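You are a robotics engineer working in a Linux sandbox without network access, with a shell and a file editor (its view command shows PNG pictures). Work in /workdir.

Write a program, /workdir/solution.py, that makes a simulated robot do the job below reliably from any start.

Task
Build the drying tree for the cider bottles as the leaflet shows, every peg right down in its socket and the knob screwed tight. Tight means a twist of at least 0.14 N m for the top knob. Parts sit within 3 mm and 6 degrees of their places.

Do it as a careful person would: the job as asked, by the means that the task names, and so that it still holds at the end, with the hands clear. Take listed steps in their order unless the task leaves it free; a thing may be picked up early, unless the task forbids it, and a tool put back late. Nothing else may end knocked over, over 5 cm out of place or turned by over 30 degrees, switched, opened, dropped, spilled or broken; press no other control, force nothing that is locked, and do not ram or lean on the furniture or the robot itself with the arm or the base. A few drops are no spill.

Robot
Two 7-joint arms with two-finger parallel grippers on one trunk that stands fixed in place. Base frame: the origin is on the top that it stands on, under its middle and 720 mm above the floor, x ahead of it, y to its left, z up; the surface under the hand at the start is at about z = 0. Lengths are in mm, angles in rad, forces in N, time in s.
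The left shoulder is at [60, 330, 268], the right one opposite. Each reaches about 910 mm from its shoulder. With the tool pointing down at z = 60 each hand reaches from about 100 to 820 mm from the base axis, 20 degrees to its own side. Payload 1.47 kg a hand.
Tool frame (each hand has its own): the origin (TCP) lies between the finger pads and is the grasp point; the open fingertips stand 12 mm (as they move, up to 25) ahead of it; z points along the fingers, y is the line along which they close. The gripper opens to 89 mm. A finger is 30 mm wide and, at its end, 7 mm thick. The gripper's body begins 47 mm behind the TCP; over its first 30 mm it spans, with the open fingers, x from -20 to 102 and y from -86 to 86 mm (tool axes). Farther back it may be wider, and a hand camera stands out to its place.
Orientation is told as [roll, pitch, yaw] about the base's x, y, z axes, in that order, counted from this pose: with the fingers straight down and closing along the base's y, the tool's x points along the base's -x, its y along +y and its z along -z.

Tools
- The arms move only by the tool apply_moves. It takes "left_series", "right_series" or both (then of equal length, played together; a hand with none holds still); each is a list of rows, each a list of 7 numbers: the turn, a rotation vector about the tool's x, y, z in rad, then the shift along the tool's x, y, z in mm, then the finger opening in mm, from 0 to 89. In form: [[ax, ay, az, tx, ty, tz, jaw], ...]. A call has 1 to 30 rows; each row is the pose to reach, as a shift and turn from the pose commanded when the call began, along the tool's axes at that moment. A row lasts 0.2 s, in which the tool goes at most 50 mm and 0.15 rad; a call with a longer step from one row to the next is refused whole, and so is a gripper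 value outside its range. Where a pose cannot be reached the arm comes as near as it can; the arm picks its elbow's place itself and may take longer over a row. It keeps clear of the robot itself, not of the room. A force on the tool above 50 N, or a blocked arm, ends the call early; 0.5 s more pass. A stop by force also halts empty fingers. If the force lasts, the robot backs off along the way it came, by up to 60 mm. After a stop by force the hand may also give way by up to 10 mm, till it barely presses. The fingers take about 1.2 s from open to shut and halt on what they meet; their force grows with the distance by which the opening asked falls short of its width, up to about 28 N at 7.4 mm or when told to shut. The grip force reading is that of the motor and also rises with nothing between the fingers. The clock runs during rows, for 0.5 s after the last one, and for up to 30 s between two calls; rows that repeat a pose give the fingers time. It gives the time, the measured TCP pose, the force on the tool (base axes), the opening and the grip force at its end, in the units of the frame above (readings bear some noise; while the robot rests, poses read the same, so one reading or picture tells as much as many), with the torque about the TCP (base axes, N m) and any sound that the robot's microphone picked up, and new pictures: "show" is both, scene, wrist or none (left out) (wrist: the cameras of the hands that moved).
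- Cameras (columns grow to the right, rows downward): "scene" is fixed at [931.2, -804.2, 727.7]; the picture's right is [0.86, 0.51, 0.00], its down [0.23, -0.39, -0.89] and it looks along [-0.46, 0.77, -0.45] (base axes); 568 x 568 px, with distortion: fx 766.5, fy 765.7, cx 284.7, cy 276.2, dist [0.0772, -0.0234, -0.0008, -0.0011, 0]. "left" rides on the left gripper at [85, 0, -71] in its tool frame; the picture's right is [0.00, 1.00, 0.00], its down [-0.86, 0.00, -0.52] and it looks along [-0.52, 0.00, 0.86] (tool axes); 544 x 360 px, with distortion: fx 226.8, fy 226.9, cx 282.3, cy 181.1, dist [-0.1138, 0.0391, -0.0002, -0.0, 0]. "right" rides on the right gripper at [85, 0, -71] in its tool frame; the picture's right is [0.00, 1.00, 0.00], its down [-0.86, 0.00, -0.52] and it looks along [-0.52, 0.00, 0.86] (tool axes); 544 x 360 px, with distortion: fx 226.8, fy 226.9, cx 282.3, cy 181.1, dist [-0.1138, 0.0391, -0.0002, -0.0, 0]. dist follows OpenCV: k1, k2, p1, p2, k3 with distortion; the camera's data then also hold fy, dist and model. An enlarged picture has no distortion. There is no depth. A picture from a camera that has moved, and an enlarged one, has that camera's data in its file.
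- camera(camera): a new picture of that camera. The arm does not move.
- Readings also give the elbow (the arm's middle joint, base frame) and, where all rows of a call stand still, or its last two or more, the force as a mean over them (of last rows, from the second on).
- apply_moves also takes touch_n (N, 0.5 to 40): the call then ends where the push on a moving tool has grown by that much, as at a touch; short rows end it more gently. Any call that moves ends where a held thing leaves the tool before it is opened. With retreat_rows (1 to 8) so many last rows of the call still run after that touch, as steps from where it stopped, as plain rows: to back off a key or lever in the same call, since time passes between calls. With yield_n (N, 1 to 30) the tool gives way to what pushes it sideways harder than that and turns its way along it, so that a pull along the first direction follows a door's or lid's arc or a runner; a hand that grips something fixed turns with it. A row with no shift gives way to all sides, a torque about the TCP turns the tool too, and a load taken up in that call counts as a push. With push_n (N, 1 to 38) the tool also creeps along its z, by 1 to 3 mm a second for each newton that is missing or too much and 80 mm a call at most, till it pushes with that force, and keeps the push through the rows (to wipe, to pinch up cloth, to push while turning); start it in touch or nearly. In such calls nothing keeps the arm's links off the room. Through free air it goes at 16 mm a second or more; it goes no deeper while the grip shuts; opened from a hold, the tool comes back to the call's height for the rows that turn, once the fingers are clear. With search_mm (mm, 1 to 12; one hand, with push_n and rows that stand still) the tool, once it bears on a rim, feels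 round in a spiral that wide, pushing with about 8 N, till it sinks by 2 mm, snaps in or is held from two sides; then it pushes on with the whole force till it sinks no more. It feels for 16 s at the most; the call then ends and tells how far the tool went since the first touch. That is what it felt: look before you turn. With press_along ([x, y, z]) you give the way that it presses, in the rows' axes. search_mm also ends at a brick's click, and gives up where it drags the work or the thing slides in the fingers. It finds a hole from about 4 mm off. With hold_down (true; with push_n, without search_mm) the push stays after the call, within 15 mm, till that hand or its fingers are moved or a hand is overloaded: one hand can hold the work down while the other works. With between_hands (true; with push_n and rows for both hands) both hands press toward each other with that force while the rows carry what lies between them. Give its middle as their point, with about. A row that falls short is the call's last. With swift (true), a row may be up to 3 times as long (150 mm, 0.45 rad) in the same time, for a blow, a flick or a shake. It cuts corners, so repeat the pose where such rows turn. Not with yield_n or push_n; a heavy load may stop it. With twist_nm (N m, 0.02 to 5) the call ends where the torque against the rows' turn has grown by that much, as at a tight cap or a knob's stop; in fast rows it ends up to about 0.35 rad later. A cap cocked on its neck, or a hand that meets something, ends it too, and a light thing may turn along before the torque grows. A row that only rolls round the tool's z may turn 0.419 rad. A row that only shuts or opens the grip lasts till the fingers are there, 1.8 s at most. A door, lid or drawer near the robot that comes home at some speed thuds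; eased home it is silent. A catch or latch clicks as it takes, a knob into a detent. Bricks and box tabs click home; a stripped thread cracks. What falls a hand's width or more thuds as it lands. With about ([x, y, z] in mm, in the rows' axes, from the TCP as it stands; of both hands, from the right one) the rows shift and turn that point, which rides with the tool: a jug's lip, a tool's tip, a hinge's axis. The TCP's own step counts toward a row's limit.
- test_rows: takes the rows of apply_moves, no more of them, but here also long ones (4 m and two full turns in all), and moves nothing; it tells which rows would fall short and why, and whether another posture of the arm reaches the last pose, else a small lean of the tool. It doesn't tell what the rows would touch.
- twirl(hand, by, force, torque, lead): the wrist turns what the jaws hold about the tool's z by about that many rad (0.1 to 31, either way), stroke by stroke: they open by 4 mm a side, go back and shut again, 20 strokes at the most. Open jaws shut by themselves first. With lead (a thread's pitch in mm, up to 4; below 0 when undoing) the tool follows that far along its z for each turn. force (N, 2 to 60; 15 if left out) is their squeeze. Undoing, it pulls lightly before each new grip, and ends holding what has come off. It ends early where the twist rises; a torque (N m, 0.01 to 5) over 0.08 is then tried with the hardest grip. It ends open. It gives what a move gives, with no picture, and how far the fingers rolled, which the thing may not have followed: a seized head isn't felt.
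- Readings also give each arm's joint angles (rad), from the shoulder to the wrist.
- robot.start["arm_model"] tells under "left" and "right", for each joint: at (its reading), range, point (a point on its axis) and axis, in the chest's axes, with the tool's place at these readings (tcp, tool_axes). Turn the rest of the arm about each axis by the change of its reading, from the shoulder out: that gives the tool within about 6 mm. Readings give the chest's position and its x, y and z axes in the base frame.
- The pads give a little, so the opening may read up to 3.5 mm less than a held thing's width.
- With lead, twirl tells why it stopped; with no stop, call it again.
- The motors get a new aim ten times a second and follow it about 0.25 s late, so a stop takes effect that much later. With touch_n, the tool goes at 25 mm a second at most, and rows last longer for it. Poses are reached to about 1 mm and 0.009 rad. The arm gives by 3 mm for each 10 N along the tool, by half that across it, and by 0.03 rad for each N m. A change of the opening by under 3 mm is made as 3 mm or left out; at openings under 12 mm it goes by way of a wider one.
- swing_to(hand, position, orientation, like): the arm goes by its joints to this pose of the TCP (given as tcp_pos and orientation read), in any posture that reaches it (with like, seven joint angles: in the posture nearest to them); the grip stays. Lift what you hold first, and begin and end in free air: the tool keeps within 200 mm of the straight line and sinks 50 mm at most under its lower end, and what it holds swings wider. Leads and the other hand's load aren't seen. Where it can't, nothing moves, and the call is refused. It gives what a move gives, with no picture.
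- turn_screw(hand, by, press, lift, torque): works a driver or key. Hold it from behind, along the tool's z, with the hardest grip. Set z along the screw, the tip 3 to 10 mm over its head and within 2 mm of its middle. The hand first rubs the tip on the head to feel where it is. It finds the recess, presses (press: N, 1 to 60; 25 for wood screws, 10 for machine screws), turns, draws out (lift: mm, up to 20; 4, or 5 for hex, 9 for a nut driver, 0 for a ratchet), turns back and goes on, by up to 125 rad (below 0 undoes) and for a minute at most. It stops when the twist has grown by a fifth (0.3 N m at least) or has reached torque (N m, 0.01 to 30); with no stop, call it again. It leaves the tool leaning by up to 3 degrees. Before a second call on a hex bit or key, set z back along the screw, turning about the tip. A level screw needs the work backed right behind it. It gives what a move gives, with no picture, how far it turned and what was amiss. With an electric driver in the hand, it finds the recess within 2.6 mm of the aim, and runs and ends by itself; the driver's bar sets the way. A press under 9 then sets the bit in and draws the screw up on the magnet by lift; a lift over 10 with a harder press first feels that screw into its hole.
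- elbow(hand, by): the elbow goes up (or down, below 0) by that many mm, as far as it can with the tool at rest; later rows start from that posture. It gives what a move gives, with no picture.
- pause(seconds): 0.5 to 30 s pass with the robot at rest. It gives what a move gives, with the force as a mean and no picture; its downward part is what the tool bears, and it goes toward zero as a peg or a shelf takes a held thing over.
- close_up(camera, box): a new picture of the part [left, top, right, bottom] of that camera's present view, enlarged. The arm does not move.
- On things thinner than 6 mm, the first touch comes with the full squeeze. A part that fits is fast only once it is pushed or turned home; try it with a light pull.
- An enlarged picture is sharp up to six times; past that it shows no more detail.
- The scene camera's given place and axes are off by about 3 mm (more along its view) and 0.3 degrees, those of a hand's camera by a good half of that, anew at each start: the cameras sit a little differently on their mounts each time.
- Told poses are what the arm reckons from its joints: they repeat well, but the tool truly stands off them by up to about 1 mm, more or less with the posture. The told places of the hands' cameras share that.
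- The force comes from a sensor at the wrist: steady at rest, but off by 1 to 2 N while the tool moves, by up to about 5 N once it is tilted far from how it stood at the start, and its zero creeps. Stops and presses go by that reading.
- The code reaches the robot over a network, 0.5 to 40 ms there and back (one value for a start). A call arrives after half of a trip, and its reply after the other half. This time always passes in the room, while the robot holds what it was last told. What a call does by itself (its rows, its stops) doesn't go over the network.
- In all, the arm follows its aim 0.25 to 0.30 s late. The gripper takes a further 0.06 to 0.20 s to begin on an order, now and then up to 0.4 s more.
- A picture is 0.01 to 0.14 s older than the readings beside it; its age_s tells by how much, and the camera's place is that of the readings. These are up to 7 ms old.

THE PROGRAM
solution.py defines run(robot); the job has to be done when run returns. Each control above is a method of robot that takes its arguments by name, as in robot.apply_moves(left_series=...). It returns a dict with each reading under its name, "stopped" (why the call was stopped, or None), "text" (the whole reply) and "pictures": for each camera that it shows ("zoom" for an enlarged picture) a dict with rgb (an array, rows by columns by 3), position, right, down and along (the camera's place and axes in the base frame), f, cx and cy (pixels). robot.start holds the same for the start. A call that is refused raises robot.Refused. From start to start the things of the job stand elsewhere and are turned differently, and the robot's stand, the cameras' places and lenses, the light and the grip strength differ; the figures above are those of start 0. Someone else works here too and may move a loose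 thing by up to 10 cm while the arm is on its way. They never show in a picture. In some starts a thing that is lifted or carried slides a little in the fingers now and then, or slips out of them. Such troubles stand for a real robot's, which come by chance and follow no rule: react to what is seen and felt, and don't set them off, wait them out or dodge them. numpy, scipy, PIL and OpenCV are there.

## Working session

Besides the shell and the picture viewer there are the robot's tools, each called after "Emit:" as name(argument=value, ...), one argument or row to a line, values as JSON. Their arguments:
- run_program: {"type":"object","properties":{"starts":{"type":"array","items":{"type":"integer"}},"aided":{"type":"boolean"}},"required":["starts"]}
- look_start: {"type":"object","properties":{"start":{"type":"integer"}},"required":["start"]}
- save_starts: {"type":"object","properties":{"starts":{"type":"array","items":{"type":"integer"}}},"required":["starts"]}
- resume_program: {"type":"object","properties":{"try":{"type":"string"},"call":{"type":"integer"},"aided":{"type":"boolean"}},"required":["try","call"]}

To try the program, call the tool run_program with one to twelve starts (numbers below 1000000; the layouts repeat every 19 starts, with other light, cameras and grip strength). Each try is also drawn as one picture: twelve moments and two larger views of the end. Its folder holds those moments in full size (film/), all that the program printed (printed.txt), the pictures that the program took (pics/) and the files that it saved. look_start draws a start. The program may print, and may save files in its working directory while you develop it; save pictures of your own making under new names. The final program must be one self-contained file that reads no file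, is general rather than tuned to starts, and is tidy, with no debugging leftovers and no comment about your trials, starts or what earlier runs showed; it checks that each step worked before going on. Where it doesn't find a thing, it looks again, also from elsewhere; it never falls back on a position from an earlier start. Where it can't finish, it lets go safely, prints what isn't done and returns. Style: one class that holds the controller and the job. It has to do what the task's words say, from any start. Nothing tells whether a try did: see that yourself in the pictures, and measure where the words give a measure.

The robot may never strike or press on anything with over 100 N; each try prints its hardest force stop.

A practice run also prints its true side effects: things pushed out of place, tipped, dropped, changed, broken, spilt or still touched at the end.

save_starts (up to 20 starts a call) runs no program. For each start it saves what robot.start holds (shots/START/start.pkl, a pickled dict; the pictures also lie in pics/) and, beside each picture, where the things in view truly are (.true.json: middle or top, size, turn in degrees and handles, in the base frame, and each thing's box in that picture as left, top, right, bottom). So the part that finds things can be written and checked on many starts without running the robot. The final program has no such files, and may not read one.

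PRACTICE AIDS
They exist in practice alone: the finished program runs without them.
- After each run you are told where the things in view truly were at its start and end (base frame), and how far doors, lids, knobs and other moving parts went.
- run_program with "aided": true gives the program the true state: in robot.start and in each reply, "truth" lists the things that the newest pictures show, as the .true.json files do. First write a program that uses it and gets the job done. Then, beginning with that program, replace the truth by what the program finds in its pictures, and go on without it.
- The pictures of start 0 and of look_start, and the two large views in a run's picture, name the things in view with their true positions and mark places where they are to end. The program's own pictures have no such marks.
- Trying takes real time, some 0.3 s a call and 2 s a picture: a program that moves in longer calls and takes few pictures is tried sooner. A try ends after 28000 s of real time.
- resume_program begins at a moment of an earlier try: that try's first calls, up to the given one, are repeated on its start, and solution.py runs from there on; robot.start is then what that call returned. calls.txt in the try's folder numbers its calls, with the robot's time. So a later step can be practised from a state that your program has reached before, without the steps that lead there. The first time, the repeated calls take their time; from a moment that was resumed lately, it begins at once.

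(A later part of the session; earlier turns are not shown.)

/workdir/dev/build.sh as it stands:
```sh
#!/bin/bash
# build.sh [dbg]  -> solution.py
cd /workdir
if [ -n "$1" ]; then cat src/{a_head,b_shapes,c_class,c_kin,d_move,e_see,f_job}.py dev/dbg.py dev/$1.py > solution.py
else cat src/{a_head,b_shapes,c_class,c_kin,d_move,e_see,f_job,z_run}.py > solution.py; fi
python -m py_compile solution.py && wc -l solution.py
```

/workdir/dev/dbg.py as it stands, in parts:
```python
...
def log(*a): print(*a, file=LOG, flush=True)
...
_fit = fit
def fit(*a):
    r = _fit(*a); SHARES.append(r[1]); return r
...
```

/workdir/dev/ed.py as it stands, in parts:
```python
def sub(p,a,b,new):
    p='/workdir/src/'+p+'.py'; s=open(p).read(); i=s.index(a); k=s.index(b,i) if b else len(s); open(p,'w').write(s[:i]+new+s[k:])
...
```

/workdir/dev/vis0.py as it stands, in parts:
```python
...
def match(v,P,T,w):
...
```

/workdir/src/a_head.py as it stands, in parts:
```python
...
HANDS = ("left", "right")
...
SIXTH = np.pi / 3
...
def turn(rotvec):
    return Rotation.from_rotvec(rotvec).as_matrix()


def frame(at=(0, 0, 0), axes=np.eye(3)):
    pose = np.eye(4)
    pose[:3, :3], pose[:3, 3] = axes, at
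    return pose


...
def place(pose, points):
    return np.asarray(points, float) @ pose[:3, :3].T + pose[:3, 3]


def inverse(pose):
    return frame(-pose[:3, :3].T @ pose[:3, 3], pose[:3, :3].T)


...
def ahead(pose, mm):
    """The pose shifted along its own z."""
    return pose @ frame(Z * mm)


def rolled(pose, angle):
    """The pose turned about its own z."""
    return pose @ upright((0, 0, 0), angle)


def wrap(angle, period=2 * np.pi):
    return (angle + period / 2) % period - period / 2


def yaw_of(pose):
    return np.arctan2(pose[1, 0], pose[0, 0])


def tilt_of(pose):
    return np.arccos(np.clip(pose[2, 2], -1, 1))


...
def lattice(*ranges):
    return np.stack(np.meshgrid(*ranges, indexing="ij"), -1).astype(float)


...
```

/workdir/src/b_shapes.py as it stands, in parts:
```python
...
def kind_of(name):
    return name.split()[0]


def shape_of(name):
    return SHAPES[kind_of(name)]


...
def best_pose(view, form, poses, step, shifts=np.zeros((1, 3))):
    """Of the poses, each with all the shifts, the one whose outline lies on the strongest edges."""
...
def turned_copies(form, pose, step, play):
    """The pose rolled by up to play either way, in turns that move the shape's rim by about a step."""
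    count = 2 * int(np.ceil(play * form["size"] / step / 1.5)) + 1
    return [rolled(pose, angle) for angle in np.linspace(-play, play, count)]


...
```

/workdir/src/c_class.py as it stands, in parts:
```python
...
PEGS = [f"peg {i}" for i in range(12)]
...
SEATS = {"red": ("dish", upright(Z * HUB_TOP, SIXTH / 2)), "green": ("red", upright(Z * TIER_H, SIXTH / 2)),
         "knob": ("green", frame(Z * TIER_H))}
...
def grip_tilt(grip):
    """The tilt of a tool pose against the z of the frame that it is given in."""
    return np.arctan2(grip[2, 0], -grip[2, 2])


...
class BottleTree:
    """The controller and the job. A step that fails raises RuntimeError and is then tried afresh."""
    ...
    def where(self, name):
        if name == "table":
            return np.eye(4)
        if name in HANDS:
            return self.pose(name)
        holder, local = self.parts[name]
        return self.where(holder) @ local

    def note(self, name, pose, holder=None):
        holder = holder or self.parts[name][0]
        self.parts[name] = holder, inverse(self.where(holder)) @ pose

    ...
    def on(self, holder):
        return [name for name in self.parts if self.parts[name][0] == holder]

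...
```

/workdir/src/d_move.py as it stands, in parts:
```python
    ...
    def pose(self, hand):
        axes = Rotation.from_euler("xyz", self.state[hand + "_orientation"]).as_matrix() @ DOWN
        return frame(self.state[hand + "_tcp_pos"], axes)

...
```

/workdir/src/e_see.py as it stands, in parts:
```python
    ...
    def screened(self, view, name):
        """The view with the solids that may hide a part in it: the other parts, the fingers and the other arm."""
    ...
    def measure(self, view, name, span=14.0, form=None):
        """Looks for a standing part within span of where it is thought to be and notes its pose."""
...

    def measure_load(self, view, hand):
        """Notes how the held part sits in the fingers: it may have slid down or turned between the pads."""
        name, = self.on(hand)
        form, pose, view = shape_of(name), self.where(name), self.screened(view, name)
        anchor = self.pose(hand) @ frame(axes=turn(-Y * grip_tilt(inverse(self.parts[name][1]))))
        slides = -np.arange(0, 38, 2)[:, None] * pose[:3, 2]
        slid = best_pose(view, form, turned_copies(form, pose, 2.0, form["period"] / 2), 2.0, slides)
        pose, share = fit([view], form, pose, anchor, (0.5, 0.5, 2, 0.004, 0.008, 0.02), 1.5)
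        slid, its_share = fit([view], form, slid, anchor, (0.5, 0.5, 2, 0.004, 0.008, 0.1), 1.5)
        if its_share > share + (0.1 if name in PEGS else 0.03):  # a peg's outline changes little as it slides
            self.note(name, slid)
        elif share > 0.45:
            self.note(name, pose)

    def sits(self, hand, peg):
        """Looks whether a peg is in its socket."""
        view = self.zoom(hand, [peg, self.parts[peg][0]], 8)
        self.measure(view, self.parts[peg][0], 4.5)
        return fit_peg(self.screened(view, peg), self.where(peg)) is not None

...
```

```bash
cd /workdir && cp -r src old/src_033 && python - <<'E'
import re,glob,numpy as np
sh=[];last=None
for f in sorted(glob.glob('runs/02[7-9]*/log.txt')+glob.glob('runs/030*/log.txt')):
    for l in open(f):
        m=re.match(r'\d+ t=\S+ (put_peg|put_tier|put_knob|press_home)',l)
        if m: last=m[1]
        m=re.match(r'\s+short (\S+)',l)
        if m: sh.append((last,float(m[1])))
for k in ('put_peg','put_tier','put_knob','press_home'):
    a=np.array([v for n,v in sh if n==k]); print(k,len(a),np.percentile(a,[0,1,5,50,95,99,100]).round(1))
E
grep -h -E ' load (red|green)' runs/029*/log.txt runs/030*/log.txt runs/033*/log.txt | sed -E 's/.*load (\w+).*shares \[([^]]*)\].*/\1 \2/' | awk '{m=($2>$3)?$2:$3; print m}' | sort -n | tr '\n' ' '; echo; grep -h -A1 -E 'release (left|right) knob green' -A6 runs/029*/log.txt runs/030*/log.txt | grep 'measure knob' | cut -c1-150
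```

```text
put_peg 238 [-2.1 -1.9 -1.4 -0.6  0.2  0.7  7.8]
put_tier 56 [-3.6 -1.8 -0.3  0.2 15.  17.4 17.5]
put_knob 18 [8.2 8.2 8.3 8.6 8.9 9.  9. ]
press_home 42 [-4.9 -4.3 -3.2 -1.8 -0.2  0.6  0.8]
0.34 0.37 0.37 0.38 0.39 0.4 0.4 0.4 0.41 0.43 0.45 0.47 0.49 0.51 0.53 0.54 0.56 0.58 0.68 0.69 0.7 0.7 0.7 0.72 0.72 0.73 0.74 0.74 0.74 0.75 0.75 0.77 0.77 0.77 0.78 0.8 0.81 0.81 0.82 0.83 0.84 0.85 0.85 0.87 0.88 0.88 0.88 0.88 0.89 0.9 0.9 0.91 0.91 0.92 0.92 0.92 
  257 measure knob True share 0.88 [413.82  65.51 280.29] yaw -42.0 moved [-0.9  -0.55 -0.11] err [-1.19 -0.47  0.29] yaw 0.0 tilt 0.1/0
  255 measure knob True share 0.87 [392.28 117.52 280.28] yaw -41.3 moved [-0.31 -0.46 -0.06] err [0.3  1.5  0.28] yaw -0.3 tilt 0.1/0
  272 measure knob True share 0.93 [395.31 167.59 279.77] yaw 4.4 moved [ 0.71  0.78 -0.02] err [ 1.28  2.6  -0.23] yaw -0.6 tilt 0.1/0
  270 measure knob True share 0.83 [347.55 104.71 280.36] yaw -31.4 moved [-0.05  0.55  0.22] err [ 0.59 -0.31  0.36] yaw 0.6 tilt 0.1/0
  283 measure knob True share 0.88 [358.21  84.14 280.27] yaw -33.9 moved [-0.14 -1.09  0.23] err [1.28 0.12 0.27] yaw 0.1 tilt 0.2/0
  282 measure knob True share 0.88 [425.97  76.4  280.82] yaw 14.8 moved [-0.24 -0.08  0.4 ] err [-0.02  1.4   0.82] yaw -0.2 tilt 0.0/0
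  282 measure knob True share 0.89 [411.37 154.91 280.13] yaw -80.6 moved [-0.27  0.38 -0.06] err [-0.67 -0.08  0.13] yaw -0.6 tilt 0.1/0
  268 measure knob True share 0.84 [389.76 140.01 280.2 ] yaw 12.2 moved [-0.69  0.33 -0.01] err [-2.27  0.04  0.2 ] yaw 0.2 tilt 0.1/0
  273 measure knob True share 0.88 [292.28 221.6  280.1 ] yaw -47.7 moved [-0.93  0.15 -0.18] err [0.27 0.6  0.1 ] yaw 0.3 tilt 0.0/0
  280 measure knob True share 0.91 [343.94  93.25 280.2 ] yaw -48.5 moved [ 0.15 -0.26 -0.17] err [-0.06 -0.75  0.2 ] yaw -0.5 tilt 0.0/0
  269 measure knob True share 0.90 [340.89 107.84 280.15] yaw -59.1 moved [-0.65 -0.2  -0.11] err [-0.09  0.83  0.15] yaw -0.1 tilt 0.0/0
  335 measure knob True share 0.84 [427.16  42.53 279.03] yaw -20.1 moved [ 0.75  1.89 -0.26] err [-0.89  2.57 -0.97] yaw -0.1 tilt 0.2/0
  270 measure knob True share 0.86 [411.8  157.43 280.32] yaw -84.4 moved [-0.13 -0.47 -0.02] err [0.83 0.4  0.32] yaw 0.6 tilt 0.1/0
  266 measure knob True share 0.88 [359.76 222.71 280.08] yaw -56.4 moved [-0.21  0.09  0.39] err [ 0.7  -0.29  0.08] yaw -0.4 tilt 0.2/0
  266 measure knob True share 0.86 [257.37 289.74 279.96] yaw -67.6 moved [ 0.08 -0.21 -0.35] err [ 0.39 -1.25 -0.04] yaw 0.4 tilt 0.1/0
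  257 measure knob True share 0.91 [376.73  44.58 280.17] yaw -32.0 moved [ 0.52  0.25 -0.48] err [0.77 0.59 0.17] yaw 0.0 tilt 0.1/0
  269 measure knob True share 0.87 [427.26  28.5  280.06] yaw -45.2 moved [-0.85 -0.32 -0.1 ] err [-0.76  0.51  0.06] yaw -0.2 tilt 0.1/0
```

```bash
cd /workdir && grep -H -E ' load (red|green)' runs/029*/log.txt runs/030*/log.txt runs/033*/log.txt | sed -E 's/ +/ /g' | awk '{s=$0; sub(/.*shares \[/,"",s); sub(/\].*/,"",s); split(s,a," "); m=(a[1]>a[2])?a[1]:a[2]; if (m>0.44 && m<0.69) print}' | cut -c6-200; grep -H -E '^  short (1[0-9]|[4-9])\.' -B1 runs/029*/log.txt runs/030*/log.txt | grep -E 'short (1[0-9])' | head -20
```

```text
029_start121/log.txt: 67 load red shares [0.48 0.54] slid [0.11 0.13 0.1 ] [ 0.04 0.18 -2.7 ] err [0.62 0.15 0.34] yaw 2.3 tilt 0.3/0
029_start121/log.txt: 220 load green shares [0.48 0.58] slid [-0.29 0.11 0.36] [-0.12 0.07 -2.76] err [-0.44 1.38 -0.51] yaw 2.3 tilt 0.3/0
029_start128/log.txt: 215 load green shares [0.51 0.5 ] slid [ 0.48 0.42 -0.19] [0.05 0. 0.22] err [-0.8 1. 0.1] yaw -0.2 tilt 0.3/0
030_start136/log.txt: 126 load red shares [0.47 0.47] slid [-0.16 -0.12 0.06] [ 0.11 -0.01 0.35] err [-2.79 0.71 -0.89] yaw -0.7 tilt 0.2/0
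030_start136/log.txt: 280 load green shares [0.56 0.54] slid [ 0. -0.03 0.3 ] [0.08 0.02 0.71] err [-2.02 0.11 -0.89] yaw -1.2 tilt 0.4/1
030_start137/log.txt: 216 load green shares [0.53 0.53] slid [-0.08 -0.22 -0.3 ] [-0.12 -0.1 0.74] err [ 1.29 -0.54 0.5 ] yaw -0.4 tilt 0.3/0
033_start152/log.txt: 96 load red shares [0.68 0.68] slid [-0.05 -0.23 -0.1 ] [ 0. 0.12 -0.12] err [0.02 0.68 0.36] yaw -0.1 tilt 0.2/0
033_start154/log.txt: 63 load red shares [0.33 0.45] slid [ 0.11 -0.61 33.75] [ -0.03 0.11 -29.93] err [-9.53 5.63 0.21] yaw -29.2 tilt 0.3/16
033_start154/log.txt: 65 load red shares [0.49 0.44] slid [ 0.09 -0.1 -0.28] [ 0.11 0.06 -0.36] err [-5.59 9.91 -0.42] yaw -29.3 tilt 0.3/17
```

```bash
cd /workdir && cat dev/t_load3.py | head -40; python - <<'E'
import cv2,numpy as np,glob
fs=['runs/030_start136/v126_red.jpg','runs/029_start128/v215_green.jpg','runs/029_start121/v067_red.jpg','runs/030_start137/v216_green.jpg']
ims=[cv2.resize(cv2.imread(f),(816,540)) for f in fs]
cv2.imwrite('tmp/m.jpg',np.vstack([np.hstack(ims[:2]),np.hstack(ims[2:])]))
E
```

```text
exec(open('/workdir/dev/lib.py').read())
def load(f):
    c=pickle.load(open(f,'rb')); j=BottleTree.__new__(BottleTree); j.__dict__.update({k:v for k,v in c.items() if k in('jaw','mount','missing','parts','ground','at_work','state','arms')})
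    v=c['view']; v=dict(v,image=cv2.imdecode(v['image'],-1).astype(np.float32)/255)
    if 'pose' not in v: v['pose']=frame(v['eye'],v['axes'])
    return j,v,c['name']
SH=[]; _fit=fit
def fit(*a):
    r=_fit(*a); SH.append(r[1]); return r
rows={}
for f in sorted(glob.glob('runs/02[2789]_*/case*_load.pkl')+glob.glob('runs/03*/case*_load.pkl')):
    j,v,n=load(f); h=v['camera']; P0=j.where(n); j.measure_load(v,h); P1=j.where(n); k=kind_of(n); d=inverse(P0)@P1; s0=SH[-2:]
    if k!='peg': print(f[5:-9],n,np.array(s0),d[:3,3],'%.1f'%np.degrees(yaw_of(d)),end=' | ')
    for s,y in ((6,0),(24,0),(3,0.1),(12,-0.3)):
        j.note(n,rolled(ahead(P1,s),y)); j.measure_load(v,h); e=inverse(P1)@j.where(n)
        rows.setdefault((k,s,y),[]).append([*e[:3,3],np.degrees(wrap(yaw_of(e),shape_of(n)['period'] or 1e-6))])
        if k!='peg': print('%.1f/%.1f'%(np.linalg.norm(e[:3,3]),rows[k,s,y][-1][3]),end=' ')
    if k!='peg': print()
    else: rows.setdefault(('peg0',),[]).append([*d[:3,3],s0[1]-s0[0]])
for k,r in rows.items():
    if 'peg' in k[0]: print(k,len(r),np.percentile(abs(np.array(r)),90,axis=0),abs(np.array(r)).max(0))
```

View /workdir/tmp/m.jpg

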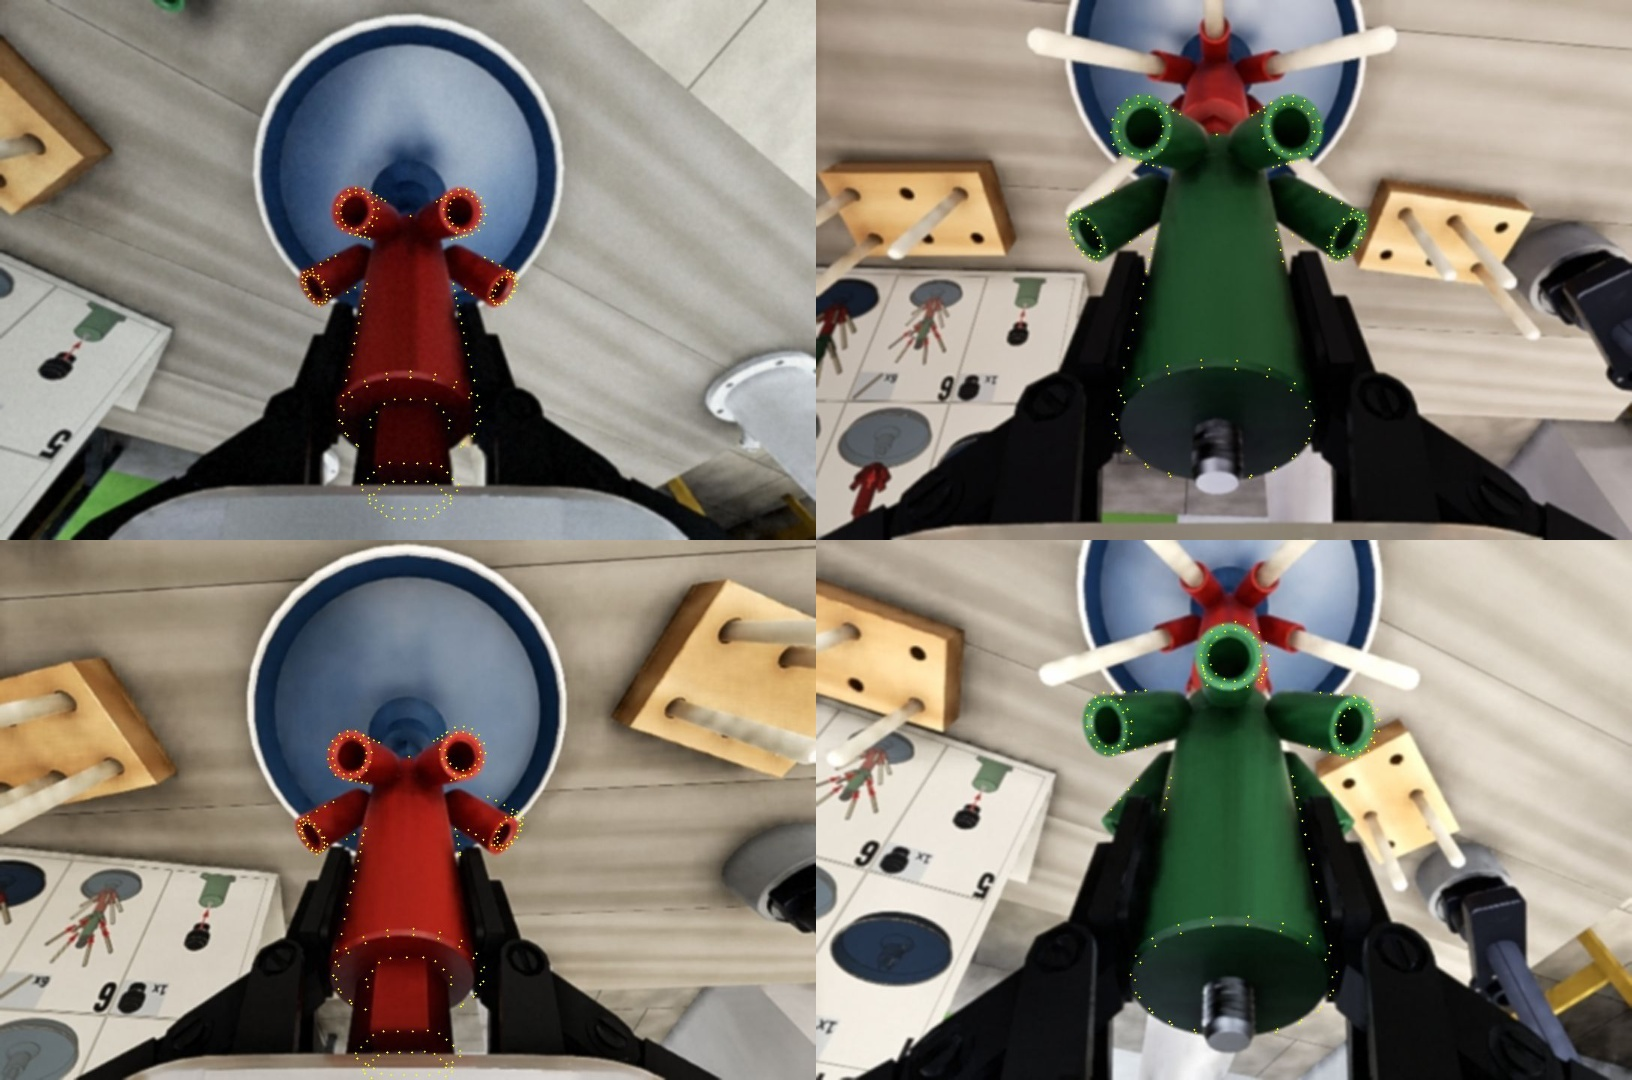

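```bash
cd /workdir && cat dev/lib.py | head -20; cat > dev/t_load4.py <<'E'
exec(open('/workdir/dev/lib.py').read())
def load(f):
    c=pickle.load(open(f,'rb')); j=BottleTree.__new__(BottleTree); j.__dict__.update({k:v for k,v in c.items() if k in('jaw','mount','missing','parts','ground','at_work','state','arms')})
    j.calibrated=set(HANDS)
    v=c['view']; v=dict(v,image=cv2.imdecode(v['image'],-1).astype(np.float32)/255)
    if 'pose' not in v: v['pose']=frame(v['eye'],v['axes'])
    return j,v,c['name']
TRUE = {'dish': 'drip dish', 'red': 'red tier', 'green': 'green tier', 'knob': 'top knob', 'peg': 'bottle peg'}
def err(j,name,p):
    k=kind_of(name); T=[t for t in j.state.get('truth') or [] if t['name']==TRUE[k]]
    if not T: return np.full(5,np.nan)
    c=place(p,Z*{'dish':35,'red':67.5,'green':62.5,'knob':18,'peg':60}[k]); t=min(T,key=lambda t:np.linalg.norm(c-t['centre']))
    return np.r_[c-t['centre'],np.degrees(wrap(yaw_of(p)-np.radians(t['yaw']+30*(k=='dish')),SIXTH/(1+(k=='knob')))),np.degrees(tilt_of(p))-t['tilt']]
def old(j,view,hand):
    name,=j.on(hand); form,pose,view=shape_of(name),j.where(name),j.screened(view,name)
    anchor=j.pose(hand)@frame(axes=turn(-Y*grip_tilt(inverse(j.parts[name][1]))))
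    slides=-np.arange(0,38,2)[:,None]*pose[:3,2]
    slid=best_pose(view,form,turned_copies(form,pose,2.0,form["period"]/2),2.0,slides)
    p,s=fit([view],form,pose,anchor,(0.5,0.5,2,0.004,0.008,0.02),1.5)
    q,t=fit([view],form,slid,anchor,(0.5,0.5,2,0.004,0.008,0.1),1.5)
    return (q,t) if t>s+0.03 else (p,s)
def new(j,view,hand,spread=(1,1,2,0.01,0.015,0.1),step=2.0):
    name,=j.on(hand); form,pose,view=shape_of(name),j.where(name),j.screened(view,name)
    anchor=j.pose(hand)@frame(axes=turn(-Y*grip_tilt(inverse(j.parts[name][1]))))
    slides=lattice((-1.5,0,1.5),(-2,-1,0,1,2),np.arange(0,38,2)).reshape(-1,3)@anchor[:3,:3].T
    slid=best_pose(view,form,turned_copies(form,pose,2.0,form["period"]/2),1.5,slides)
    p,s=fit([view],form,pose,anchor,spread,step)
    q,t=fit([view],form,slid,anchor,spread,1.5)
    return (q,t) if t>s+0.03 else (p,s)
if __name__=='__main__':
  np.set_printoptions(precision=1,suppress=True,linewidth=200)
  for f in sorted(glob.glob('runs/029_*/case*_load.pkl')+glob.glob('runs/03*/case*_load.pkl')):
    j,v,n=load(f); h=v['camera']
    if kind_of(n)=='peg': continue
    base=SEATS[n][0]; j.measure(v,base); eb=err(j,base,j.where(base)); o=f[5:-9]+' '+n[:3]
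    for fn in (old,new):
        p,s=fn(j,v,h); e=err(j,n,p); e[:4]-=np.nan_to_num(eb[:4]); o+=' | %.2f %5.1f %5.1f %5.1f y%5.1f t%5.1f'%(s,*e)
    print(o)
E
dev/build.sh >/dev/null; OMP_NUM_THREADS=1 python dev/t_load4.py | sed 's/start//;s/case//'
```

```text
import pickle,json,time,sys,glob,os
ORDER='a_head b_shapes c_class c_kin d_move e_see f_job'.split()
exec(compile(''.join(open(f'/workdir/src/{n}.py').read() for n in ORDER),'lib_src','exec'))
sys.path.insert(0,'/workdir/dev'); from mont import mont
np.set_printoptions(suppress=True,precision=2,linewidth=200)
class Rb:
    class Refused(Exception): pass
def truth_of(i):
    T={}
    for cam in('scene','left','right'):
        for t in json.load(open(f'/workdir/shots/{i}/pics/000_{cam}.true.json'))['things']: T[t['name'],tuple(t['centre'])]=t
    return list(T.values())
def true_poses(T):
    out={}
    for n,m in(('dish','drip dish'),('red','red tier'),('green','green tier'),('knob','top knob')):
        for t in T:
            if t['name']==m: out[n]=upright((*t['centre'][:2],t['foot_top_z'][0]),np.radians(t['yaw']+(30 if n=='dish' else 0)))
    pegs=[t for t in T if t['name']=='bottle peg']
    if len(pegs)==12:
        pegs.sort(key=lambda t:t['centre'][0]+2*t['centre'][1])
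029_119/056 red | 0.75   0.6   0.3  -0.0 y -0.0 t  0.1 | 0.75   0.6   0.4  -0.1 y -0.1 t  0.2
029_119/205 gre | 0.88   0.2   0.2   1.8 y -0.9 t  0.5 | 0.87   0.2   0.2   1.8 y -0.9 t  0.5
029_119/223 kno | 0.84  -0.8  -1.0   0.2 y -0.5 t -0.3 | 0.84  -0.8  -1.0   0.2 y -0.4 t -0.2
029_120/056 red | 0.79  -0.2  -0.5  -0.2 y  0.1 t  0.6 | 0.81  -0.0  -0.4  -0.0 y  0.0 t  0.6
029_120/202 gre | 0.91   0.1   0.3   0.7 y -0.8 t  0.0 | 0.91   0.1   0.4   0.7 y -0.8 t  0.1
029_120/221 kno | 0.85  -0.7  -0.1  -0.5 y  0.8 t  0.1 | 0.87  -0.5   0.1  -0.3 y  0.6 t  0.1
029_121/067 red | 0.53  -1.0  -2.4   0.6 y  2.7 t  0.4 | 0.75  -0.6  -0.0  -0.6 y  0.0 t  0.4
029_121/220 gre | 0.58  -2.2  -0.3   0.3 y  2.7 t  0.3 | 0.92  -0.6   1.0   0.5 y -0.1 t  0.3
029_121/238 kno | 0.85  -0.5  -0.7  -0.2 y  0.4 t  0.3 | 0.84  -0.5  -0.6  -0.1 y  0.4 t  0.3
029_122/055 red | 0.71  -0.5   0.5   0.1 y  0.1 t  0.3 | 0.70  -0.4   0.4   0.3 y  0.0 t  0.2
029_122/218 gre | 0.81   0.2  -0.1   0.3 y -0.6 t -0.5 | 0.83   0.2  -0.1   0.3 y -0.6 t -0.5
029_122/236 kno | 0.87  -0.7  -0.2   0.5 y  0.1 t  0.5 | 0.85  -0.8  -0.2   0.4 y  0.9 t  0.5
029_123/067 red | 0.80   1.1  -1.7   0.1 y  0.8 t  0.3 | 0.80   1.1  -1.7   0.1 y  0.8 t  0.3
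029_123/215 gre | 0.90   0.5  -1.6   1.0 y  0.7 t  0.2 | 0.91   0.5  -1.6   1.0 y  0.7 t  0.2
029_123/249 kno | 0.84  -0.6  -0.7  -0.6 y -0.0 t  0.3 | 0.84  -0.5  -0.7  -0.5 y  0.1 t  0.2
029_124/054 red | 0.83  -0.6  -0.3   0.3 y  0.1 t -0.7 | 0.84  -0.5  -0.3   0.4 y -0.0 t -0.6
029_124/214 gre | 0.87  -0.2   0.2   0.5 y -0.1 t  0.2 | 0.87  -0.2   0.2   0.5 y -0.1 t  0.2
029_124/248 kno | 0.84  -0.9  -1.4  -0.6 y  0.4 t  0.1 | 0.84  -0.8  -1.3  -0.5 y  0.5 t  0.3
029_128/058 red | 0.76  -0.9  -0.5  -0.0 y -0.2 t  0.4 | 0.76  -0.9  -0.5  -0.1 y -0.2 t  0.4
029_128/215 gre | 0.56  -0.5   1.3   0.3 y -0.2 t  0.3 | 0.85  -0.7   0.5   0.3 y  0.0 t  0.5
029_128/248 kno | 0.82  -0.5  -1.3   0.2 y -0.5 t  0.2 | 0.82  -0.5  -1.4   0.2 y -0.5 t  0.2
029_129/054 red | 0.72   0.0   0.3   0.6 y  0.8 t  0.1 | 0.72  -0.1   0.3   0.5 y  0.8 t  0.1
029_129/201 gre | 0.81  -0.8  -0.7   0.2 y -0.2 t  0.4 | 0.81  -0.8  -0.7   0.2 y -0.2 t  0.4
029_129/234 kno | 0.90  -1.2  -0.9  -0.6 y  0.1 t  0.3 | 0.88  -1.2  -0.9  -0.6 y -0.5 t  0.4
030_133/051 red | 0.77  -0.0   0.1   0.4 y -0.1 t  0.4 | 0.77  -0.0   0.2   0.4 y -0.1 t  0.4
030_133/053 red | 0.74   0.2  -0.2   0.3 y  0.1 t  0.2 | 0.74   0.2  -0.2   0.3 y  0.1 t  0.3
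030_133/221 gre | 0.87   0.2  -0.1  -0.0 y -0.2 t  0.2 | 0.87   0.2  -0.1  -0.0 y -0.2 t  0.2
030_133/239 kno | 0.83  -0.6  -0.5   0.2 y  0.1 t  0.3 | 0.83  -0.5  -0.5   0.3 y  0.1 t  0.4
030_134/053 red | 0.73   0.8   0.2   0.3 y  0.0 t  0.6 | 0.80   0.4  -0.1  -0.0 y  0.0 t  0.3
030_134/212 gre | 0.90   0.2  -0.9   0.7 y  0.0 t  0.2 | 0.90   0.2  -0.9   0.8 y  0.0 t  0.2
030_134/246 kno | 0.83  -0.2   0.5   0.5 y  0.1 t  0.2 | 0.82  -0.3   0.4   0.4 y  0.3 t  0.2
030_135/060 red | 0.84   0.9  -0.0  -0.0 y -0.9 t  0.3 | 0.85   0.9  -0.0   0.0 y -1.0 t  0.3
030_135/215 gre | 0.92  -0.2  -0.3   0.5 y -0.0 t  0.1 | 0.93  -0.3  -0.3   0.5 y -0.0 t  0.1
030_135/235 kno | 0.90   0.3  -1.1   0.1 y -0.1 t  0.1 | 0.90   0.4  -1.1   0.1 y -0.2 t  0.1
030_136/126 red | 0.48  -1.7  -1.2  -0.2 y -0.4 t  0.2 | 0.70  -0.8   0.3  -0.2 y -0.1 t  0.2
030_136/280 gre | 0.55  -0.9  -1.5   1.3 y -1.0 t -0.5 | 0.88  -0.7   0.1   1.4 y -0.1 t -0.2
030_136/299 kno | 0.80  -1.5  -0.7  -0.6 y  0.1 t  0.3 | 0.82  -1.5  -0.7  -0.6 y  0.7 t  0.5
030_136/301 kno | 0.83  -1.2  -0.9   0.2 y  0.4 t  0.5 | 0.84  -1.2  -0.9   0.3 y  1.0 t  0.6
030_137/068 red | 0.76  -0.2  -0.2  -0.0 y -0.2 t  0.4 | 0.77   0.1  -0.1   0.1 y -0.1 t  0.2
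030_137/216 gre | 0.53   0.5  -1.3   1.4 y -0.8 t  0.3 | 0.92   0.5  -0.1   1.1 y -0.1 t  0.2
030_137/236 kno | 0.87  -0.0  -0.7   0.2 y -0.2 t  0.1 | 0.87  -0.1  -0.9  -0.0 y -0.2 t  0.2
030_144/070 red | 0.76   0.1  -0.4   0.0 y  0.2 t  0.2 | 0.74  -0.1  -0.6  -0.2 y  0.3 t  0.3
030_144/213 gre | 0.91  -1.1  -0.4   1.1 y  0.1 t  0.6 | 0.91  -1.1  -0.4   1.1 y  0.1 t  0.7
030_144/232 kno | 0.86  -0.0   0.5  -0.1 y  0.1 t  0.3 | 0.87   0.0   0.5  -0.0 y -0.1 t  0.4
030_146/053 red | 0.68   0.5   0.5   0.6 y  0.6 t  0.2 | 0.68   0.4   0.5   0.6 y  0.6 t  0.3
030_146/214 gre | 0.92  -0.1  -0.7   0.3 y  0.1 t  0.5 | 0.91  -0.1  -0.7   0.3 y  0.1 t  0.5
030_146/232 kno | 0.85  -0.3  -0.2  -0.5 y  0.8 t  0.3 | 0.85  -0.3  -0.2  -0.5 y  0.8 t  0.3
030_150/053 red | 0.78  -0.3  -0.0  -0.5 y -0.1 t  0.2 | 0.78  -0.3  -0.0  -0.5 y -0.1 t  0.2
030_150/203 gre | 0.88   0.1  -0.1   0.1 y  0.1 t  0.5 | 0.88   0.1  -0.0   0.1 y  0.1 t  0.6
030_150/223 kno | 0.88  -0.3  -0.3  -0.0 y  0.8 t  0.2 | 0.88  -0.3  -0.3   0.0 y  0.6 t  0.2
030_151/060 red | 0.77  -0.2  -0.4   0.0 y -0.2 t  0.3 | 0.78  -0.2  -0.5   0.1 y -0.2 t  0.4
030_151/213 gre | 0.83  -0.7  -0.6   0.3 y  0.1 t  0.3 | 0.82  -0.7  -0.6   0.3 y  0.1 t  0.3
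030_151/233 kno | 0.82  -0.8  -0.5  -0.1 y -0.2 t  0.3 | 0.82  -1.0  -0.5  -0.2 y -0.4 t  0.3
030_151/235 kno | 0.85  -0.8  -0.4  -0.5 y -0.0 t  0.3 | 0.85  -0.8  -0.4  -0.4 y  0.1 t  0.2
033_152/096 red | 0.69   0.6   0.2   0.7 y  0.0 t  0.2 | 0.69   0.5   0.2   0.7 y  0.0 t  0.2
033_152/206 gre | 0.89  -0.4   0.5   0.3 y -0.2 t  0.3 | 0.89  -0.4   0.5   0.4 y -0.1 t  0.3
033_152/257 kno | 0.87  -0.3  -0.1   0.4 y -0.6 t  0.1 | 0.87  -0.3  -0.1   0.3 y -0.6 t  0.2
033_153/058 red | 0.43  -5.7   0.7  -0.0 y 12.4 t -6.6 | 0.46  -4.3   1.6  -0.7 y -3.6 t -6.5
033_153/061 red | 0.43  -4.7   2.1   0.7 y 12.3 t -6.7 | 0.44  -4.8   2.0   0.7 y 12.6 t -6.9
033_154/063 red | 0.47 -10.2   5.5   0.2 y-29.8 t-15.8 | 0.49  -8.6   4.9   0.6 y-30.2 t-15.8
033_154/065 red | 0.47  -6.2  10.0  -0.4 y-29.9 t-16.7 | 0.49  -5.8   9.9   0.3 y-29.9 t-16.8
033_154/300 red | 0.75   0.3  -0.1  -0.4 y -0.8 t  0.3 | 0.75   0.4  -0.1  -0.4 y -0.8 t  0.4
033_154/350 gre | 0.91  -0.1   0.5   0.7 y  0.2 t  0.1 | 0.90  -0.1   0.6   0.7 y  0.2 t  0.1
033_154/400 kno | 0.88  -0.7  -0.2  -0.7 y -0.2 t  0.2 | 0.89  -0.7  -0.2  -0.7 y -0.3 t  0.3
033_155/498 kno | 0.87  -0.2  -0.7  -0.0 y -0.1 t  0.3 | 0.87  -0.2  -0.7  -0.1 y -0.0 t  0.4
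033_156/098 red | 0.72  -0.6   0.2   0.2 y -0.8 t  0.4 | 0.71  -0.6   0.2   0.2 y -0.8 t  0.5
033_156/119 gre | 0.42  -7.0  10.6   6.5 y 21.2 t-14.8 | 0.39  -4.7  10.2  -2.0 y 13.6 t-14.6
033_156/125 gre | 0.43  -8.5   7.8   6.8 y 30.3 t-15.2 | 0.35  -6.7   7.4  -1.3 y 24.5 t-15.2
033_156/128 gre | 0.34  -6.8  10.7   6.9 y 31.6 t-15.3 | 0.34  -6.8  10.8   6.7 y 31.6 t-15.1
033_156/130 gre | 0.37  -2.4  12.0   8.6 y 26.6 t-14.6 | 0.38  -2.4  12.0   8.5 y 26.6 t-14.6
033_156/136 gre | 0.39  -3.5  11.0   8.5 y 27.7 t-15.9 | 0.38  -3.5  10.9   8.8 y 27.8 t-15.9
033_158/093 red | 0.72   0.0  -0.4  -0.2 y -0.4 t  0.6 | 0.71   0.1  -0.4  -0.2 y -0.4 t  0.6
033_158/113 gre | 0.38 -10.2   7.7   4.6 y-26.7 t-11.9 | 0.44 -10.8  10.9   1.6 y -2.1 t-11.6
033_158/115 gre | 0.40 -11.9   1.3   3.9 y-24.9 t-12.6 | 0.41 -11.8   1.3   4.1 y-24.9 t-12.5
033_158/117 gre | 0.38 -13.7   0.5   3.4 y-23.9 t-12.6 | 0.41 -13.6   0.4   3.7 y-24.0 t-12.6
033_158/155 gre | 0.89  -0.8  -0.2   0.1 y -0.1 t -0.5 | 0.88  -0.8  -0.2   0.1 y -0.1 t -0.5
033_165/117 red | 0.71   0.7  -0.9   0.0 y  0.3 t  0.6 | 0.71   0.7  -0.9   0.0 y  0.3 t  0.6
033_165/273 gre | 0.86   0.2  -0.1   0.6 y -0.2 t  0.4 | 0.86   0.2  -0.1   0.7 y -0.2 t  0.4
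033_165/358 kno | 0.84  -0.3  -0.2   0.2 y  0.1 t  0.2 | 0.84  -0.3  -0.3   0.1 y  0.3 t  0.2
```

```bash
cd /workdir && cat > dev/t_load5.py <<'E'
__name__='x'
exec(open('/workdir/dev/t_load4.py').read())
def var(j,view,hand,spread,step,xs,ys):
    name,=j.on(hand); form,pose,view=shape_of(name),j.where(name),j.screened(view,name)
    anchor=j.pose(hand)@frame(axes=turn(-Y*grip_tilt(inverse(j.parts[name][1]))))
    slides=lattice(xs,ys,np.arange(0,38,2)).reshape(-1,3)@anchor[:3,:3].T
    slid=best_pose(view,form,turned_copies(form,pose,2.0,form["period"]/2),1.5,slides)
    p,s=fit([view],form,pose,anchor,spread,step)
    q,t=fit([view],form,slid,anchor,spread,1.5)
    return (q,t) if t>s+0.1 else (p,s)
V=[((0.5,0.5,2,0.004,0.008,0.02),1.5,(0,),(0,)),((1,1,2,0.01,0.015,0.1),2.0,(-1.5,0,1.5),(-2,-1,0,1,2)),((0.5,1,2,0.004,0.008,0.1),2.0,(0,),(-2,-1,0,1,2)),((0.5,1,2,0.008,0.008,0.1),1.5,(0,),(-2,-1,0,1,2))]
R=[[] for _ in V]
for f in sorted(glob.glob('runs/029_*/case*_load.pkl')+glob.glob('runs/030*/case*_load.pkl')):
    j,v,n=load(f); h=v['camera']
    if kind_of(n)!='peg': continue
    base='red' if j.where(n)[2,3]<170 else 'green'; j.measure(v,base); eb=err(j,base,j.where(base))
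    for r,a in zip(R,V):
        p,s=var(j,v,h,*a); e=err(j,n,p); e[:3]-=eb[:3]; l=p[:3,:3].T@e[:3]
        r.append([s,np.hypot(*l[:2]),abs(l[2]),abs(e[4]),np.linalg.norm((inverse(j.where(n))@p)[:2,3])])
for r in R:
    r=np.array(r); print(len(r),'share',np.nanpercentile(r[:,0],[0,2,10,50]),'lat',np.nanpercentile(r[:,1],[50,90,99,100]),'ax',np.nanpercentile(r[:,2],[50,90,100]),'tilt',np.nanpercentile(r[:,3],[50,90,100]),'foot moved',np.nanpercentile(r[:,4],[50,90,100]))
E
OMP_NUM_THREADS=1 python dev/t_load5.py
```

```text
228 share [0.46 0.61 0.74 0.89] lat [0.73 1.39 1.74 2.5 ] ax [0.39 0.98 2.09] tilt [0.19 0.48 1.18] foot moved [0.62 1.28 1.9 ]
228 share [0.71 0.79 0.84 0.9 ] lat [0.81 1.44 1.86 2.3 ] ax [0.33 0.95 1.92] tilt [0.19 0.45 0.9 ] foot moved [0.66 1.41 2.24]
228 share [0.59 0.74 0.83 0.9 ] lat [0.74 1.36 1.74 2.24] ax [0.38 0.99 1.84] tilt [0.19 0.45 1.11] foot moved [0.62 1.3  1.82]
228 share [0.65 0.72 0.83 0.9 ] lat [0.74 1.37 1.75 2.26] ax [0.38 0.97 1.84] tilt [0.2  0.46 1.15] foot moved [0.63 1.32 1.94]
```

```bash
cd /workdir && python - <<'E'
exec(open('dev/ed.py').read())
sub('src/e_see.py','    def measure_load(self, view, hand):','    def sits(self','''    def measure_load(self, view, hand):
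        """Notes how the held part sits: it may have slid or turned between the pads. Says whether it was made out."""
        name, = self.on(hand)
        form, pose, view = shape_of(name), self.where(name), self.screened(view, name)
        anchor = self.pose(hand) @ frame(axes=turn(-Y * grip_tilt(inverse(self.parts[name][1]))))
        slides = lattice((0,), np.arange(-2, 3), np.arange(0, 38, 2)).reshape(-1, 3) @ anchor[:3, :3].T
        slid = best_pose(view, form, turned_copies(form, pose, 2.0, form["period"] / 2), 1.5, slides)
        (pose, share), (slid, its_share) = (
            fit([view], form, guess, anchor, (0.5, 1, 2, 0.008, 0.008, 0.1), 1.5) for guess in (pose, slid))
        if its_share > share + (0.1 if name in PEGS else 0.03):  # a peg's outline changes little as it slides
            pose, share = slid, its_share
        if share > 0.55:
            self.note(name, pose)
        return share > 0.55

''')
E
cat dev/ed.py; cat > dev/t_load6.py <<'E'
__name__='x'
exec(open('/workdir/dev/t_load4.py').read())
SH=[]; _fit=fit
def fit(*a):
    r=_fit(*a); SH.append(r[1]); return r
R={}
for f in sorted(glob.glob('runs/02[2789]_*/case*_load.pkl')+glob.glob('runs/03*/case*_load.pkl')):
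    j,v,n=load(f); h=v['camera']
    if kind_of(n)=='peg': continue
    base=SEATS[n][0]; j.measure(v,base); eb=np.nan_to_num(err(j,base,j.where(base))); ok=j.measure_load(v,h); s=max(SH[-2:]); e=err(j,n,j.where(n)); e[:4]-=eb[:4]
    if s<0.66 or not ok or np.hypot(*e[:2])>2 or abs(e[3])>1.2: print(f[5:-9],n,ok,'%.2f'%s,e.round(1))
    if ok:
        P1=j.where(n)
        for sl,y in ((6,0),(24,0),(3,0.1),(12,-0.3)):
            j.note(n,rolled(ahead(P1,sl),y)); ok=j.measure_load(v,h); e=inverse(P1)@j.where(n)
            R.setdefault((n,sl,y),[]).append([not ok,np.linalg.norm(e[:3,3]),abs(np.degrees(wrap(yaw_of(e),shape_of(n)['period'])))])
for k,r in R.items(): print(k,len(r),np.array(r).sum(0)[0],np.array(r).max(0)[1:])
E
OMP_NUM_THREADS=1 python dev/t_load6.py
```

```text
def sub(p,a,b,new):
    p='/workdir/src/'+p+'.py'; s=open(p).read(); i=s.index(a); k=s.index(b,i) if b else len(s); open(p,'w').write(s[:i]+new+s[k:])
def rep(p,a,b):
    p='/workdir/'+(p if '/' in p else 'src/'+p)+'.py'; s=open(p).read(); assert s.count(a)==1,(a,s.count(a)); open(p,'w').write(s.replace(a,b))
022_start19/case056 red None 0.76 [-0.4  0.6  0.3  0.2  0.1]
022_start19/case217 green None 0.54 [-1.7  2.3  0.2 -0.7  0.2]
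022_start19/case238 knob None 0.83 [ 0.2  0.2 -0.1 -0.3  0.4]
022_start20/case057 red None 0.71 [-0.6 -0.6  0.  -0.4  0.2]
022_start20/case231 green None 0.83 [ 0.2  0.2 -0.1  0.3 -0.5]
022_start20/case268 knob None 0.78 [-0.5  0.7 -0.3  0.4  0.1]
022_start22/case057 red None 0.74 [-0.7  0.1 -0.4  0.2  0.5]
022_start22/case210 green None 0.88 [-0.2  0.6  1.1  0.3  0.5]
022_start22/case230 knob None 0.85 [-1.   0.2  0.3 -0.3  0.3]
022_start23/case078 red None 0.78 [ 0.3  0.7 -0.4 -0.9  0. ]
022_start23/case238 green None 0.89 [ 0.5 -0.3  0.9  0.4  0.2]
022_start23/case261 knob None 0.85 [-0.1  0.5  0.7 -0.2  0.2]
022_start24/case062 red None 0.78 [ 0.7 -0.1  0.2 -0.3  0.2]
022_start24/case071 red None 0.77 [ 0.7 -0.6  0.3  0.6 -0. ]
022_start24/case073 red None 0.54 [ 1.1 -3.2  4.3  0.5 -1.6]
022_start24/case075 red None 0.77 [ 0.5 -0.3  0.2  0.1 -0.5]
022_start24/case224 green None 0.85 [ 0.2 -0.6  0.4  0.5  0.2]
022_start24/case263 knob None 0.83 [-0.1  0.3 -0.2  0.   0.1]
022_start32/case055 red None 0.79 [ 0.5 -0.7 -0.3  0.2  0.6]
027_start19/case098 red None 0.75 [-0.1 -0.2 -0.1 -0.   0.2]
027_start20/case085 red None 0.61 [-0.7 -0.2 -0.5  0.   0.3]
027_start20/case131 green None 0.92 [-0.  -0.   0.9 -0.8  0.2]
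027_start21/case079 red None 0.49 [ 0.7  0.6  0.8 -0.5  0.7]
027_start24/case117 red None 0.76 [ 0.7  0.2  0.  -0.4  0.3]
027_start28/case086 red None 0.74 [-0.4 -0.3  0.4  0.6  0.1]
027_start28/case095 red None 0.75 [ 0.2 -0.8 -0.6  0.3 -0.2]
027_start28/case104 red None 0.71 [ 0.2  0.1 -0.8  0.3 -0.8]
027_start28/case113 red None 0.41 [-1.5 -1.  -1.4 -0.1 -0.8]
027_start28/case121 red None 0.53 [-0.   0.  -1.9  0.5  0.2]
027_start28/case129 red None 0.53 [-0.3 -0.9 -2.3 -0.3 -0.8]
027_start28/case135 red None 0.52 [-0.7 -1.5 -2.2  0.2  0.2]
027_start32/case180 red None 0.74 [ 0.9 -0.6  0.5  0.1  0.2]
027_start32/case226 green None 0.89 [-0.1  0.   0.6 -0.5  0.1]
028_start100/case050 red None 0.83 [ 0.6  0.3  0.4 -0.   0.3]
028_start101/case057 red None 0.76 [-0.2  0.4  1.  -0.1  0.1]
028_start102/case052 red None 0.54 [-1.3 -0.7  1.4  2.1  0.3]
028_start103/case055 red None 0.74 [-0.1  0.2 -0.4 -0.1  0.1]
028_start104/case054 red None 0.76 [-0.   0.   0.1  0.2  0.3]
028_start105/case076 red None 0.69 [-1.2 -0.6  0.7 -0.8  0.2]
028_start110/case059 red None 0.49 [-2.2 -1.5 -3.7 -0.8  0.4]
028_start110/case061 red None 0.50 [-2.8 -1.9 -4.3 -0.4 -0.9]
028_start110/case210 green None 0.47 [-1.4 -1.8 -0.2 -0.1  0.2]
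028_start110/case245 knob None 0.84 [-0.7 -0.4 -0.4 -0.3  0.2]
029_start119/case056 red None 0.75 [ 0.6  0.3 -0.  -0.   0.1]
029_start119/case205 green None 0.88 [ 0.2  0.2  1.8 -0.9  0.5]
029_start119/case223 knob None 0.84 [-0.8 -1.   0.2 -0.5 -0.3]
029_start120/case056 red None 0.81 [-0.2 -0.5 -0.2  0.1  0.6]
029_start120/case202 green None 0.91 [ 0.1  0.3  0.7 -0.8  0. ]
029_start120/case221 knob None 0.87 [-0.7 -0.1 -0.5  0.8  0.1]
029_start121/case067 red None 0.53 [-1.  -2.4  0.6  2.7  0.4]
029_start121/case220 green None 0.58 [-2.2 -0.3  0.3  2.7  0.3]
029_start121/case238 knob None 0.87 [-0.5 -0.7 -0.2  0.4  0.3]
029_start122/case055 red None 0.71 [-0.5  0.5  0.1  0.1  0.3]
029_start122/case218 green None 0.81 [ 0.2 -0.1  0.3 -0.6 -0.5]
029_start122/case236 knob None 0.87 [-0.7 -0.2  0.5  0.1  0.5]
029_start123/case067 red None 0.80 [ 1.1 -1.7  0.1  0.8  0.3]
029_start123/case215 green None 0.90 [ 0.5 -1.6  1.   0.7  0.2]
029_start123/case249 knob None 0.85 [-0.6 -0.7 -0.6 -0.   0.3]
029_start124/case054 red None 0.83 [-0.6 -0.3  0.3  0.1 -0.7]
029_start124/case214 green None 0.87 [-0.2  0.2  0.5 -0.1  0.2]
029_start124/case248 knob None 0.84 [-0.9 -1.4 -0.6  0.4  0.1]
029_start128/case058 red None 0.76 [-0.9 -0.5 -0.  -0.2  0.4]
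029_start128/case215 green None 0.56 [-0.5  1.3  0.3 -0.2  0.3]
029_start128/case248 knob None 0.82 [-0.5 -1.3  0.2 -0.5  0.2]
029_start129/case054 red None 0.72 [0.  0.3 0.6 0.8 0.1]
029_start129/case201 green None 0.81 [-0.8 -0.7  0.2 -0.2  0.4]
029_start129/case234 knob None 0.90 [-1.2 -0.9 -0.6  0.1  0.3]
030_start133/case051 red None 0.77 [-0.   0.1  0.4 -0.1  0.4]
030_start133/case053 red None 0.75 [ 0.2 -0.2  0.3  0.1  0.2]
030_start133/case221 green None 0.88 [ 0.2 -0.1 -0.  -0.2  0.2]
030_start133/case239 knob None 0.84 [-0.6 -0.5  0.2  0.1  0.3]
030_start134/case053 red None 0.73 [0.8 0.2 0.3 0.  0.6]
030_start134/case212 green None 0.90 [ 0.2 -0.9  0.7  0.   0.2]
030_start134/case246 knob None 0.83 [-0.2  0.5  0.5  0.1  0.2]
030_start135/case060 red None 0.86 [ 0.9 -0.  -0.  -0.9  0.3]
030_start135/case215 green None 0.92 [-0.2 -0.3  0.5 -0.   0.1]
030_start135/case235 knob None 0.90 [ 0.3 -1.1  0.1 -0.1  0.1]
030_start136/case126 red None 0.48 [-1.7 -1.2 -0.2 -0.4  0.2]
030_start136/case280 green None 0.55 [-0.9 -1.5  1.3 -1.  -0.5]
030_start136/case299 knob None 0.80 [-1.5 -0.7 -0.6  0.1  0.3]
030_start136/case301 knob None 0.83 [-1.2 -0.9  0.2  0.4  0.5]
030_start137/case068 red None 0.77 [-0.2 -0.2 -0.  -0.2  0.4]
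030_start137/case216 green None 0.53 [ 0.5 -1.3  1.4 -0.8  0.3]
030_start137/case236 knob None 0.87 [-0.  -0.7  0.2 -0.2  0.1]
030_start144/case070 red None 0.76 [ 0.1 -0.4  0.   0.2  0.2]
030_start144/case213 green None 0.91 [-1.1 -0.4  1.1  0.1  0.6]
030_start144/case232 knob None 0.87 [-0.   0.5 -0.1  0.1  0.3]
030_start146/case053 red None 0.68 [0.5 0.5 0.6 0.6 0.2]
030_start146/case214 green None 0.92 [-0.1 -0.7  0.3  0.1  0.5]
030_start146/case232 knob None 0.85 [-0.3 -0.2 -0.5  0.8  0.3]
030_start150/case053 red None 0.78 [-0.3 -0.  -0.5 -0.1  0.2]
030_start150/case203 green None 0.88 [ 0.1 -0.1  0.1  0.1  0.5]
030_start150/case223 knob None 0.88 [-0.3 -0.3 -0.   0.8  0.2]
030_start151/case060 red None 0.77 [-0.2 -0.4  0.  -0.2  0.3]
030_start151/case213 green None 0.83 [-0.7 -0.6  0.3  0.1  0.3]
030_start151/case233 knob None 0.82 [-0.8 -0.5 -0.1 -0.2  0.3]
030_start151/case235 knob None 0.85 [-0.8 -0.4 -0.5 -0.   0.3]
033_start152/case096 red None 0.69 [0.6 0.2 0.7 0.  0.2]
033_start152/case206 green None 0.89 [-0.4  0.5  0.3 -0.2  0.3]
033_start152/case257 knob None 0.87 [-0.3 -0.1  0.4 -0.6  0.1]
033_start153/case058 red None 0.43 [-5.7  0.7 -0.  12.4 -6.6]
033_start153/case061 red None 0.43 [-4.8  2.1  0.4 12.1 -6.5]
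033_start154/case063 red None 0.47 [-10.2   5.5   0.2 -29.8 -15.8]
033_start154/case065 red None 0.47 [ -6.2  10.   -0.4 -29.9 -16.7]
033_start154/case300 red None 0.75 [ 0.3 -0.1 -0.4 -0.8  0.3]
033_start154/case350 green None 0.91 [-0.1  0.5  0.7  0.2  0.1]
033_start154/case400 knob None 0.90 [-0.7 -0.2 -0.7 -0.2  0.2]
033_start155/case498 knob None 0.87 [-0.2 -0.7 -0.  -0.1  0.3]
033_start156/case098 red None 0.72 [-0.6  0.2  0.2 -0.8  0.4]
033_start156/case119 green None 0.42 [ -7.   10.6   6.5  21.2 -14.8]
033_start156/case125 green None 0.43 [ -8.5   7.8   6.8  30.3 -15.2]
033_start156/case128 green None 0.34 [ -6.8  10.5   6.8  31.9 -15.3]
033_start156/case130 green None 0.38 [ -2.   12.1   7.7  26.4 -14.5]
033_start156/case136 green None 0.39 [ -3.3  11.3   7.8  27.6 -15.7]
033_start158/case093 red None 0.72 [ 0.  -0.4 -0.2 -0.4  0.6]
033_start158/case113 green None 0.38 [-10.2   7.7   4.6 -26.7 -11.9]
033_start158/case115 green None 0.40 [-11.5   1.4   4.3 -25.  -12.7]
033_start158/case117 green None 0.38 [-13.3   0.5   3.7 -23.8 -12.7]
033_start158/case155 green None 0.89 [-0.8 -0.2  0.1 -0.1 -0.5]
033_start165/case117 red None 0.72 [ 0.7 -0.9  0.   0.3  0.6]
033_start165/case273 green None 0.86 [ 0.2 -0.1  0.6 -0.2  0.4]
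033_start165/case358 knob None 0.84 [-0.3 -0.2  0.2  0.1  0.2]Traceback (most recent call last):
  File "<stdin>", line 2, in <module>
  File "<string>", line 2, in sub
FileNotFoundError: [Errno 2] No such file or directory: '/workdir/src/src/e_see.py.py'
```

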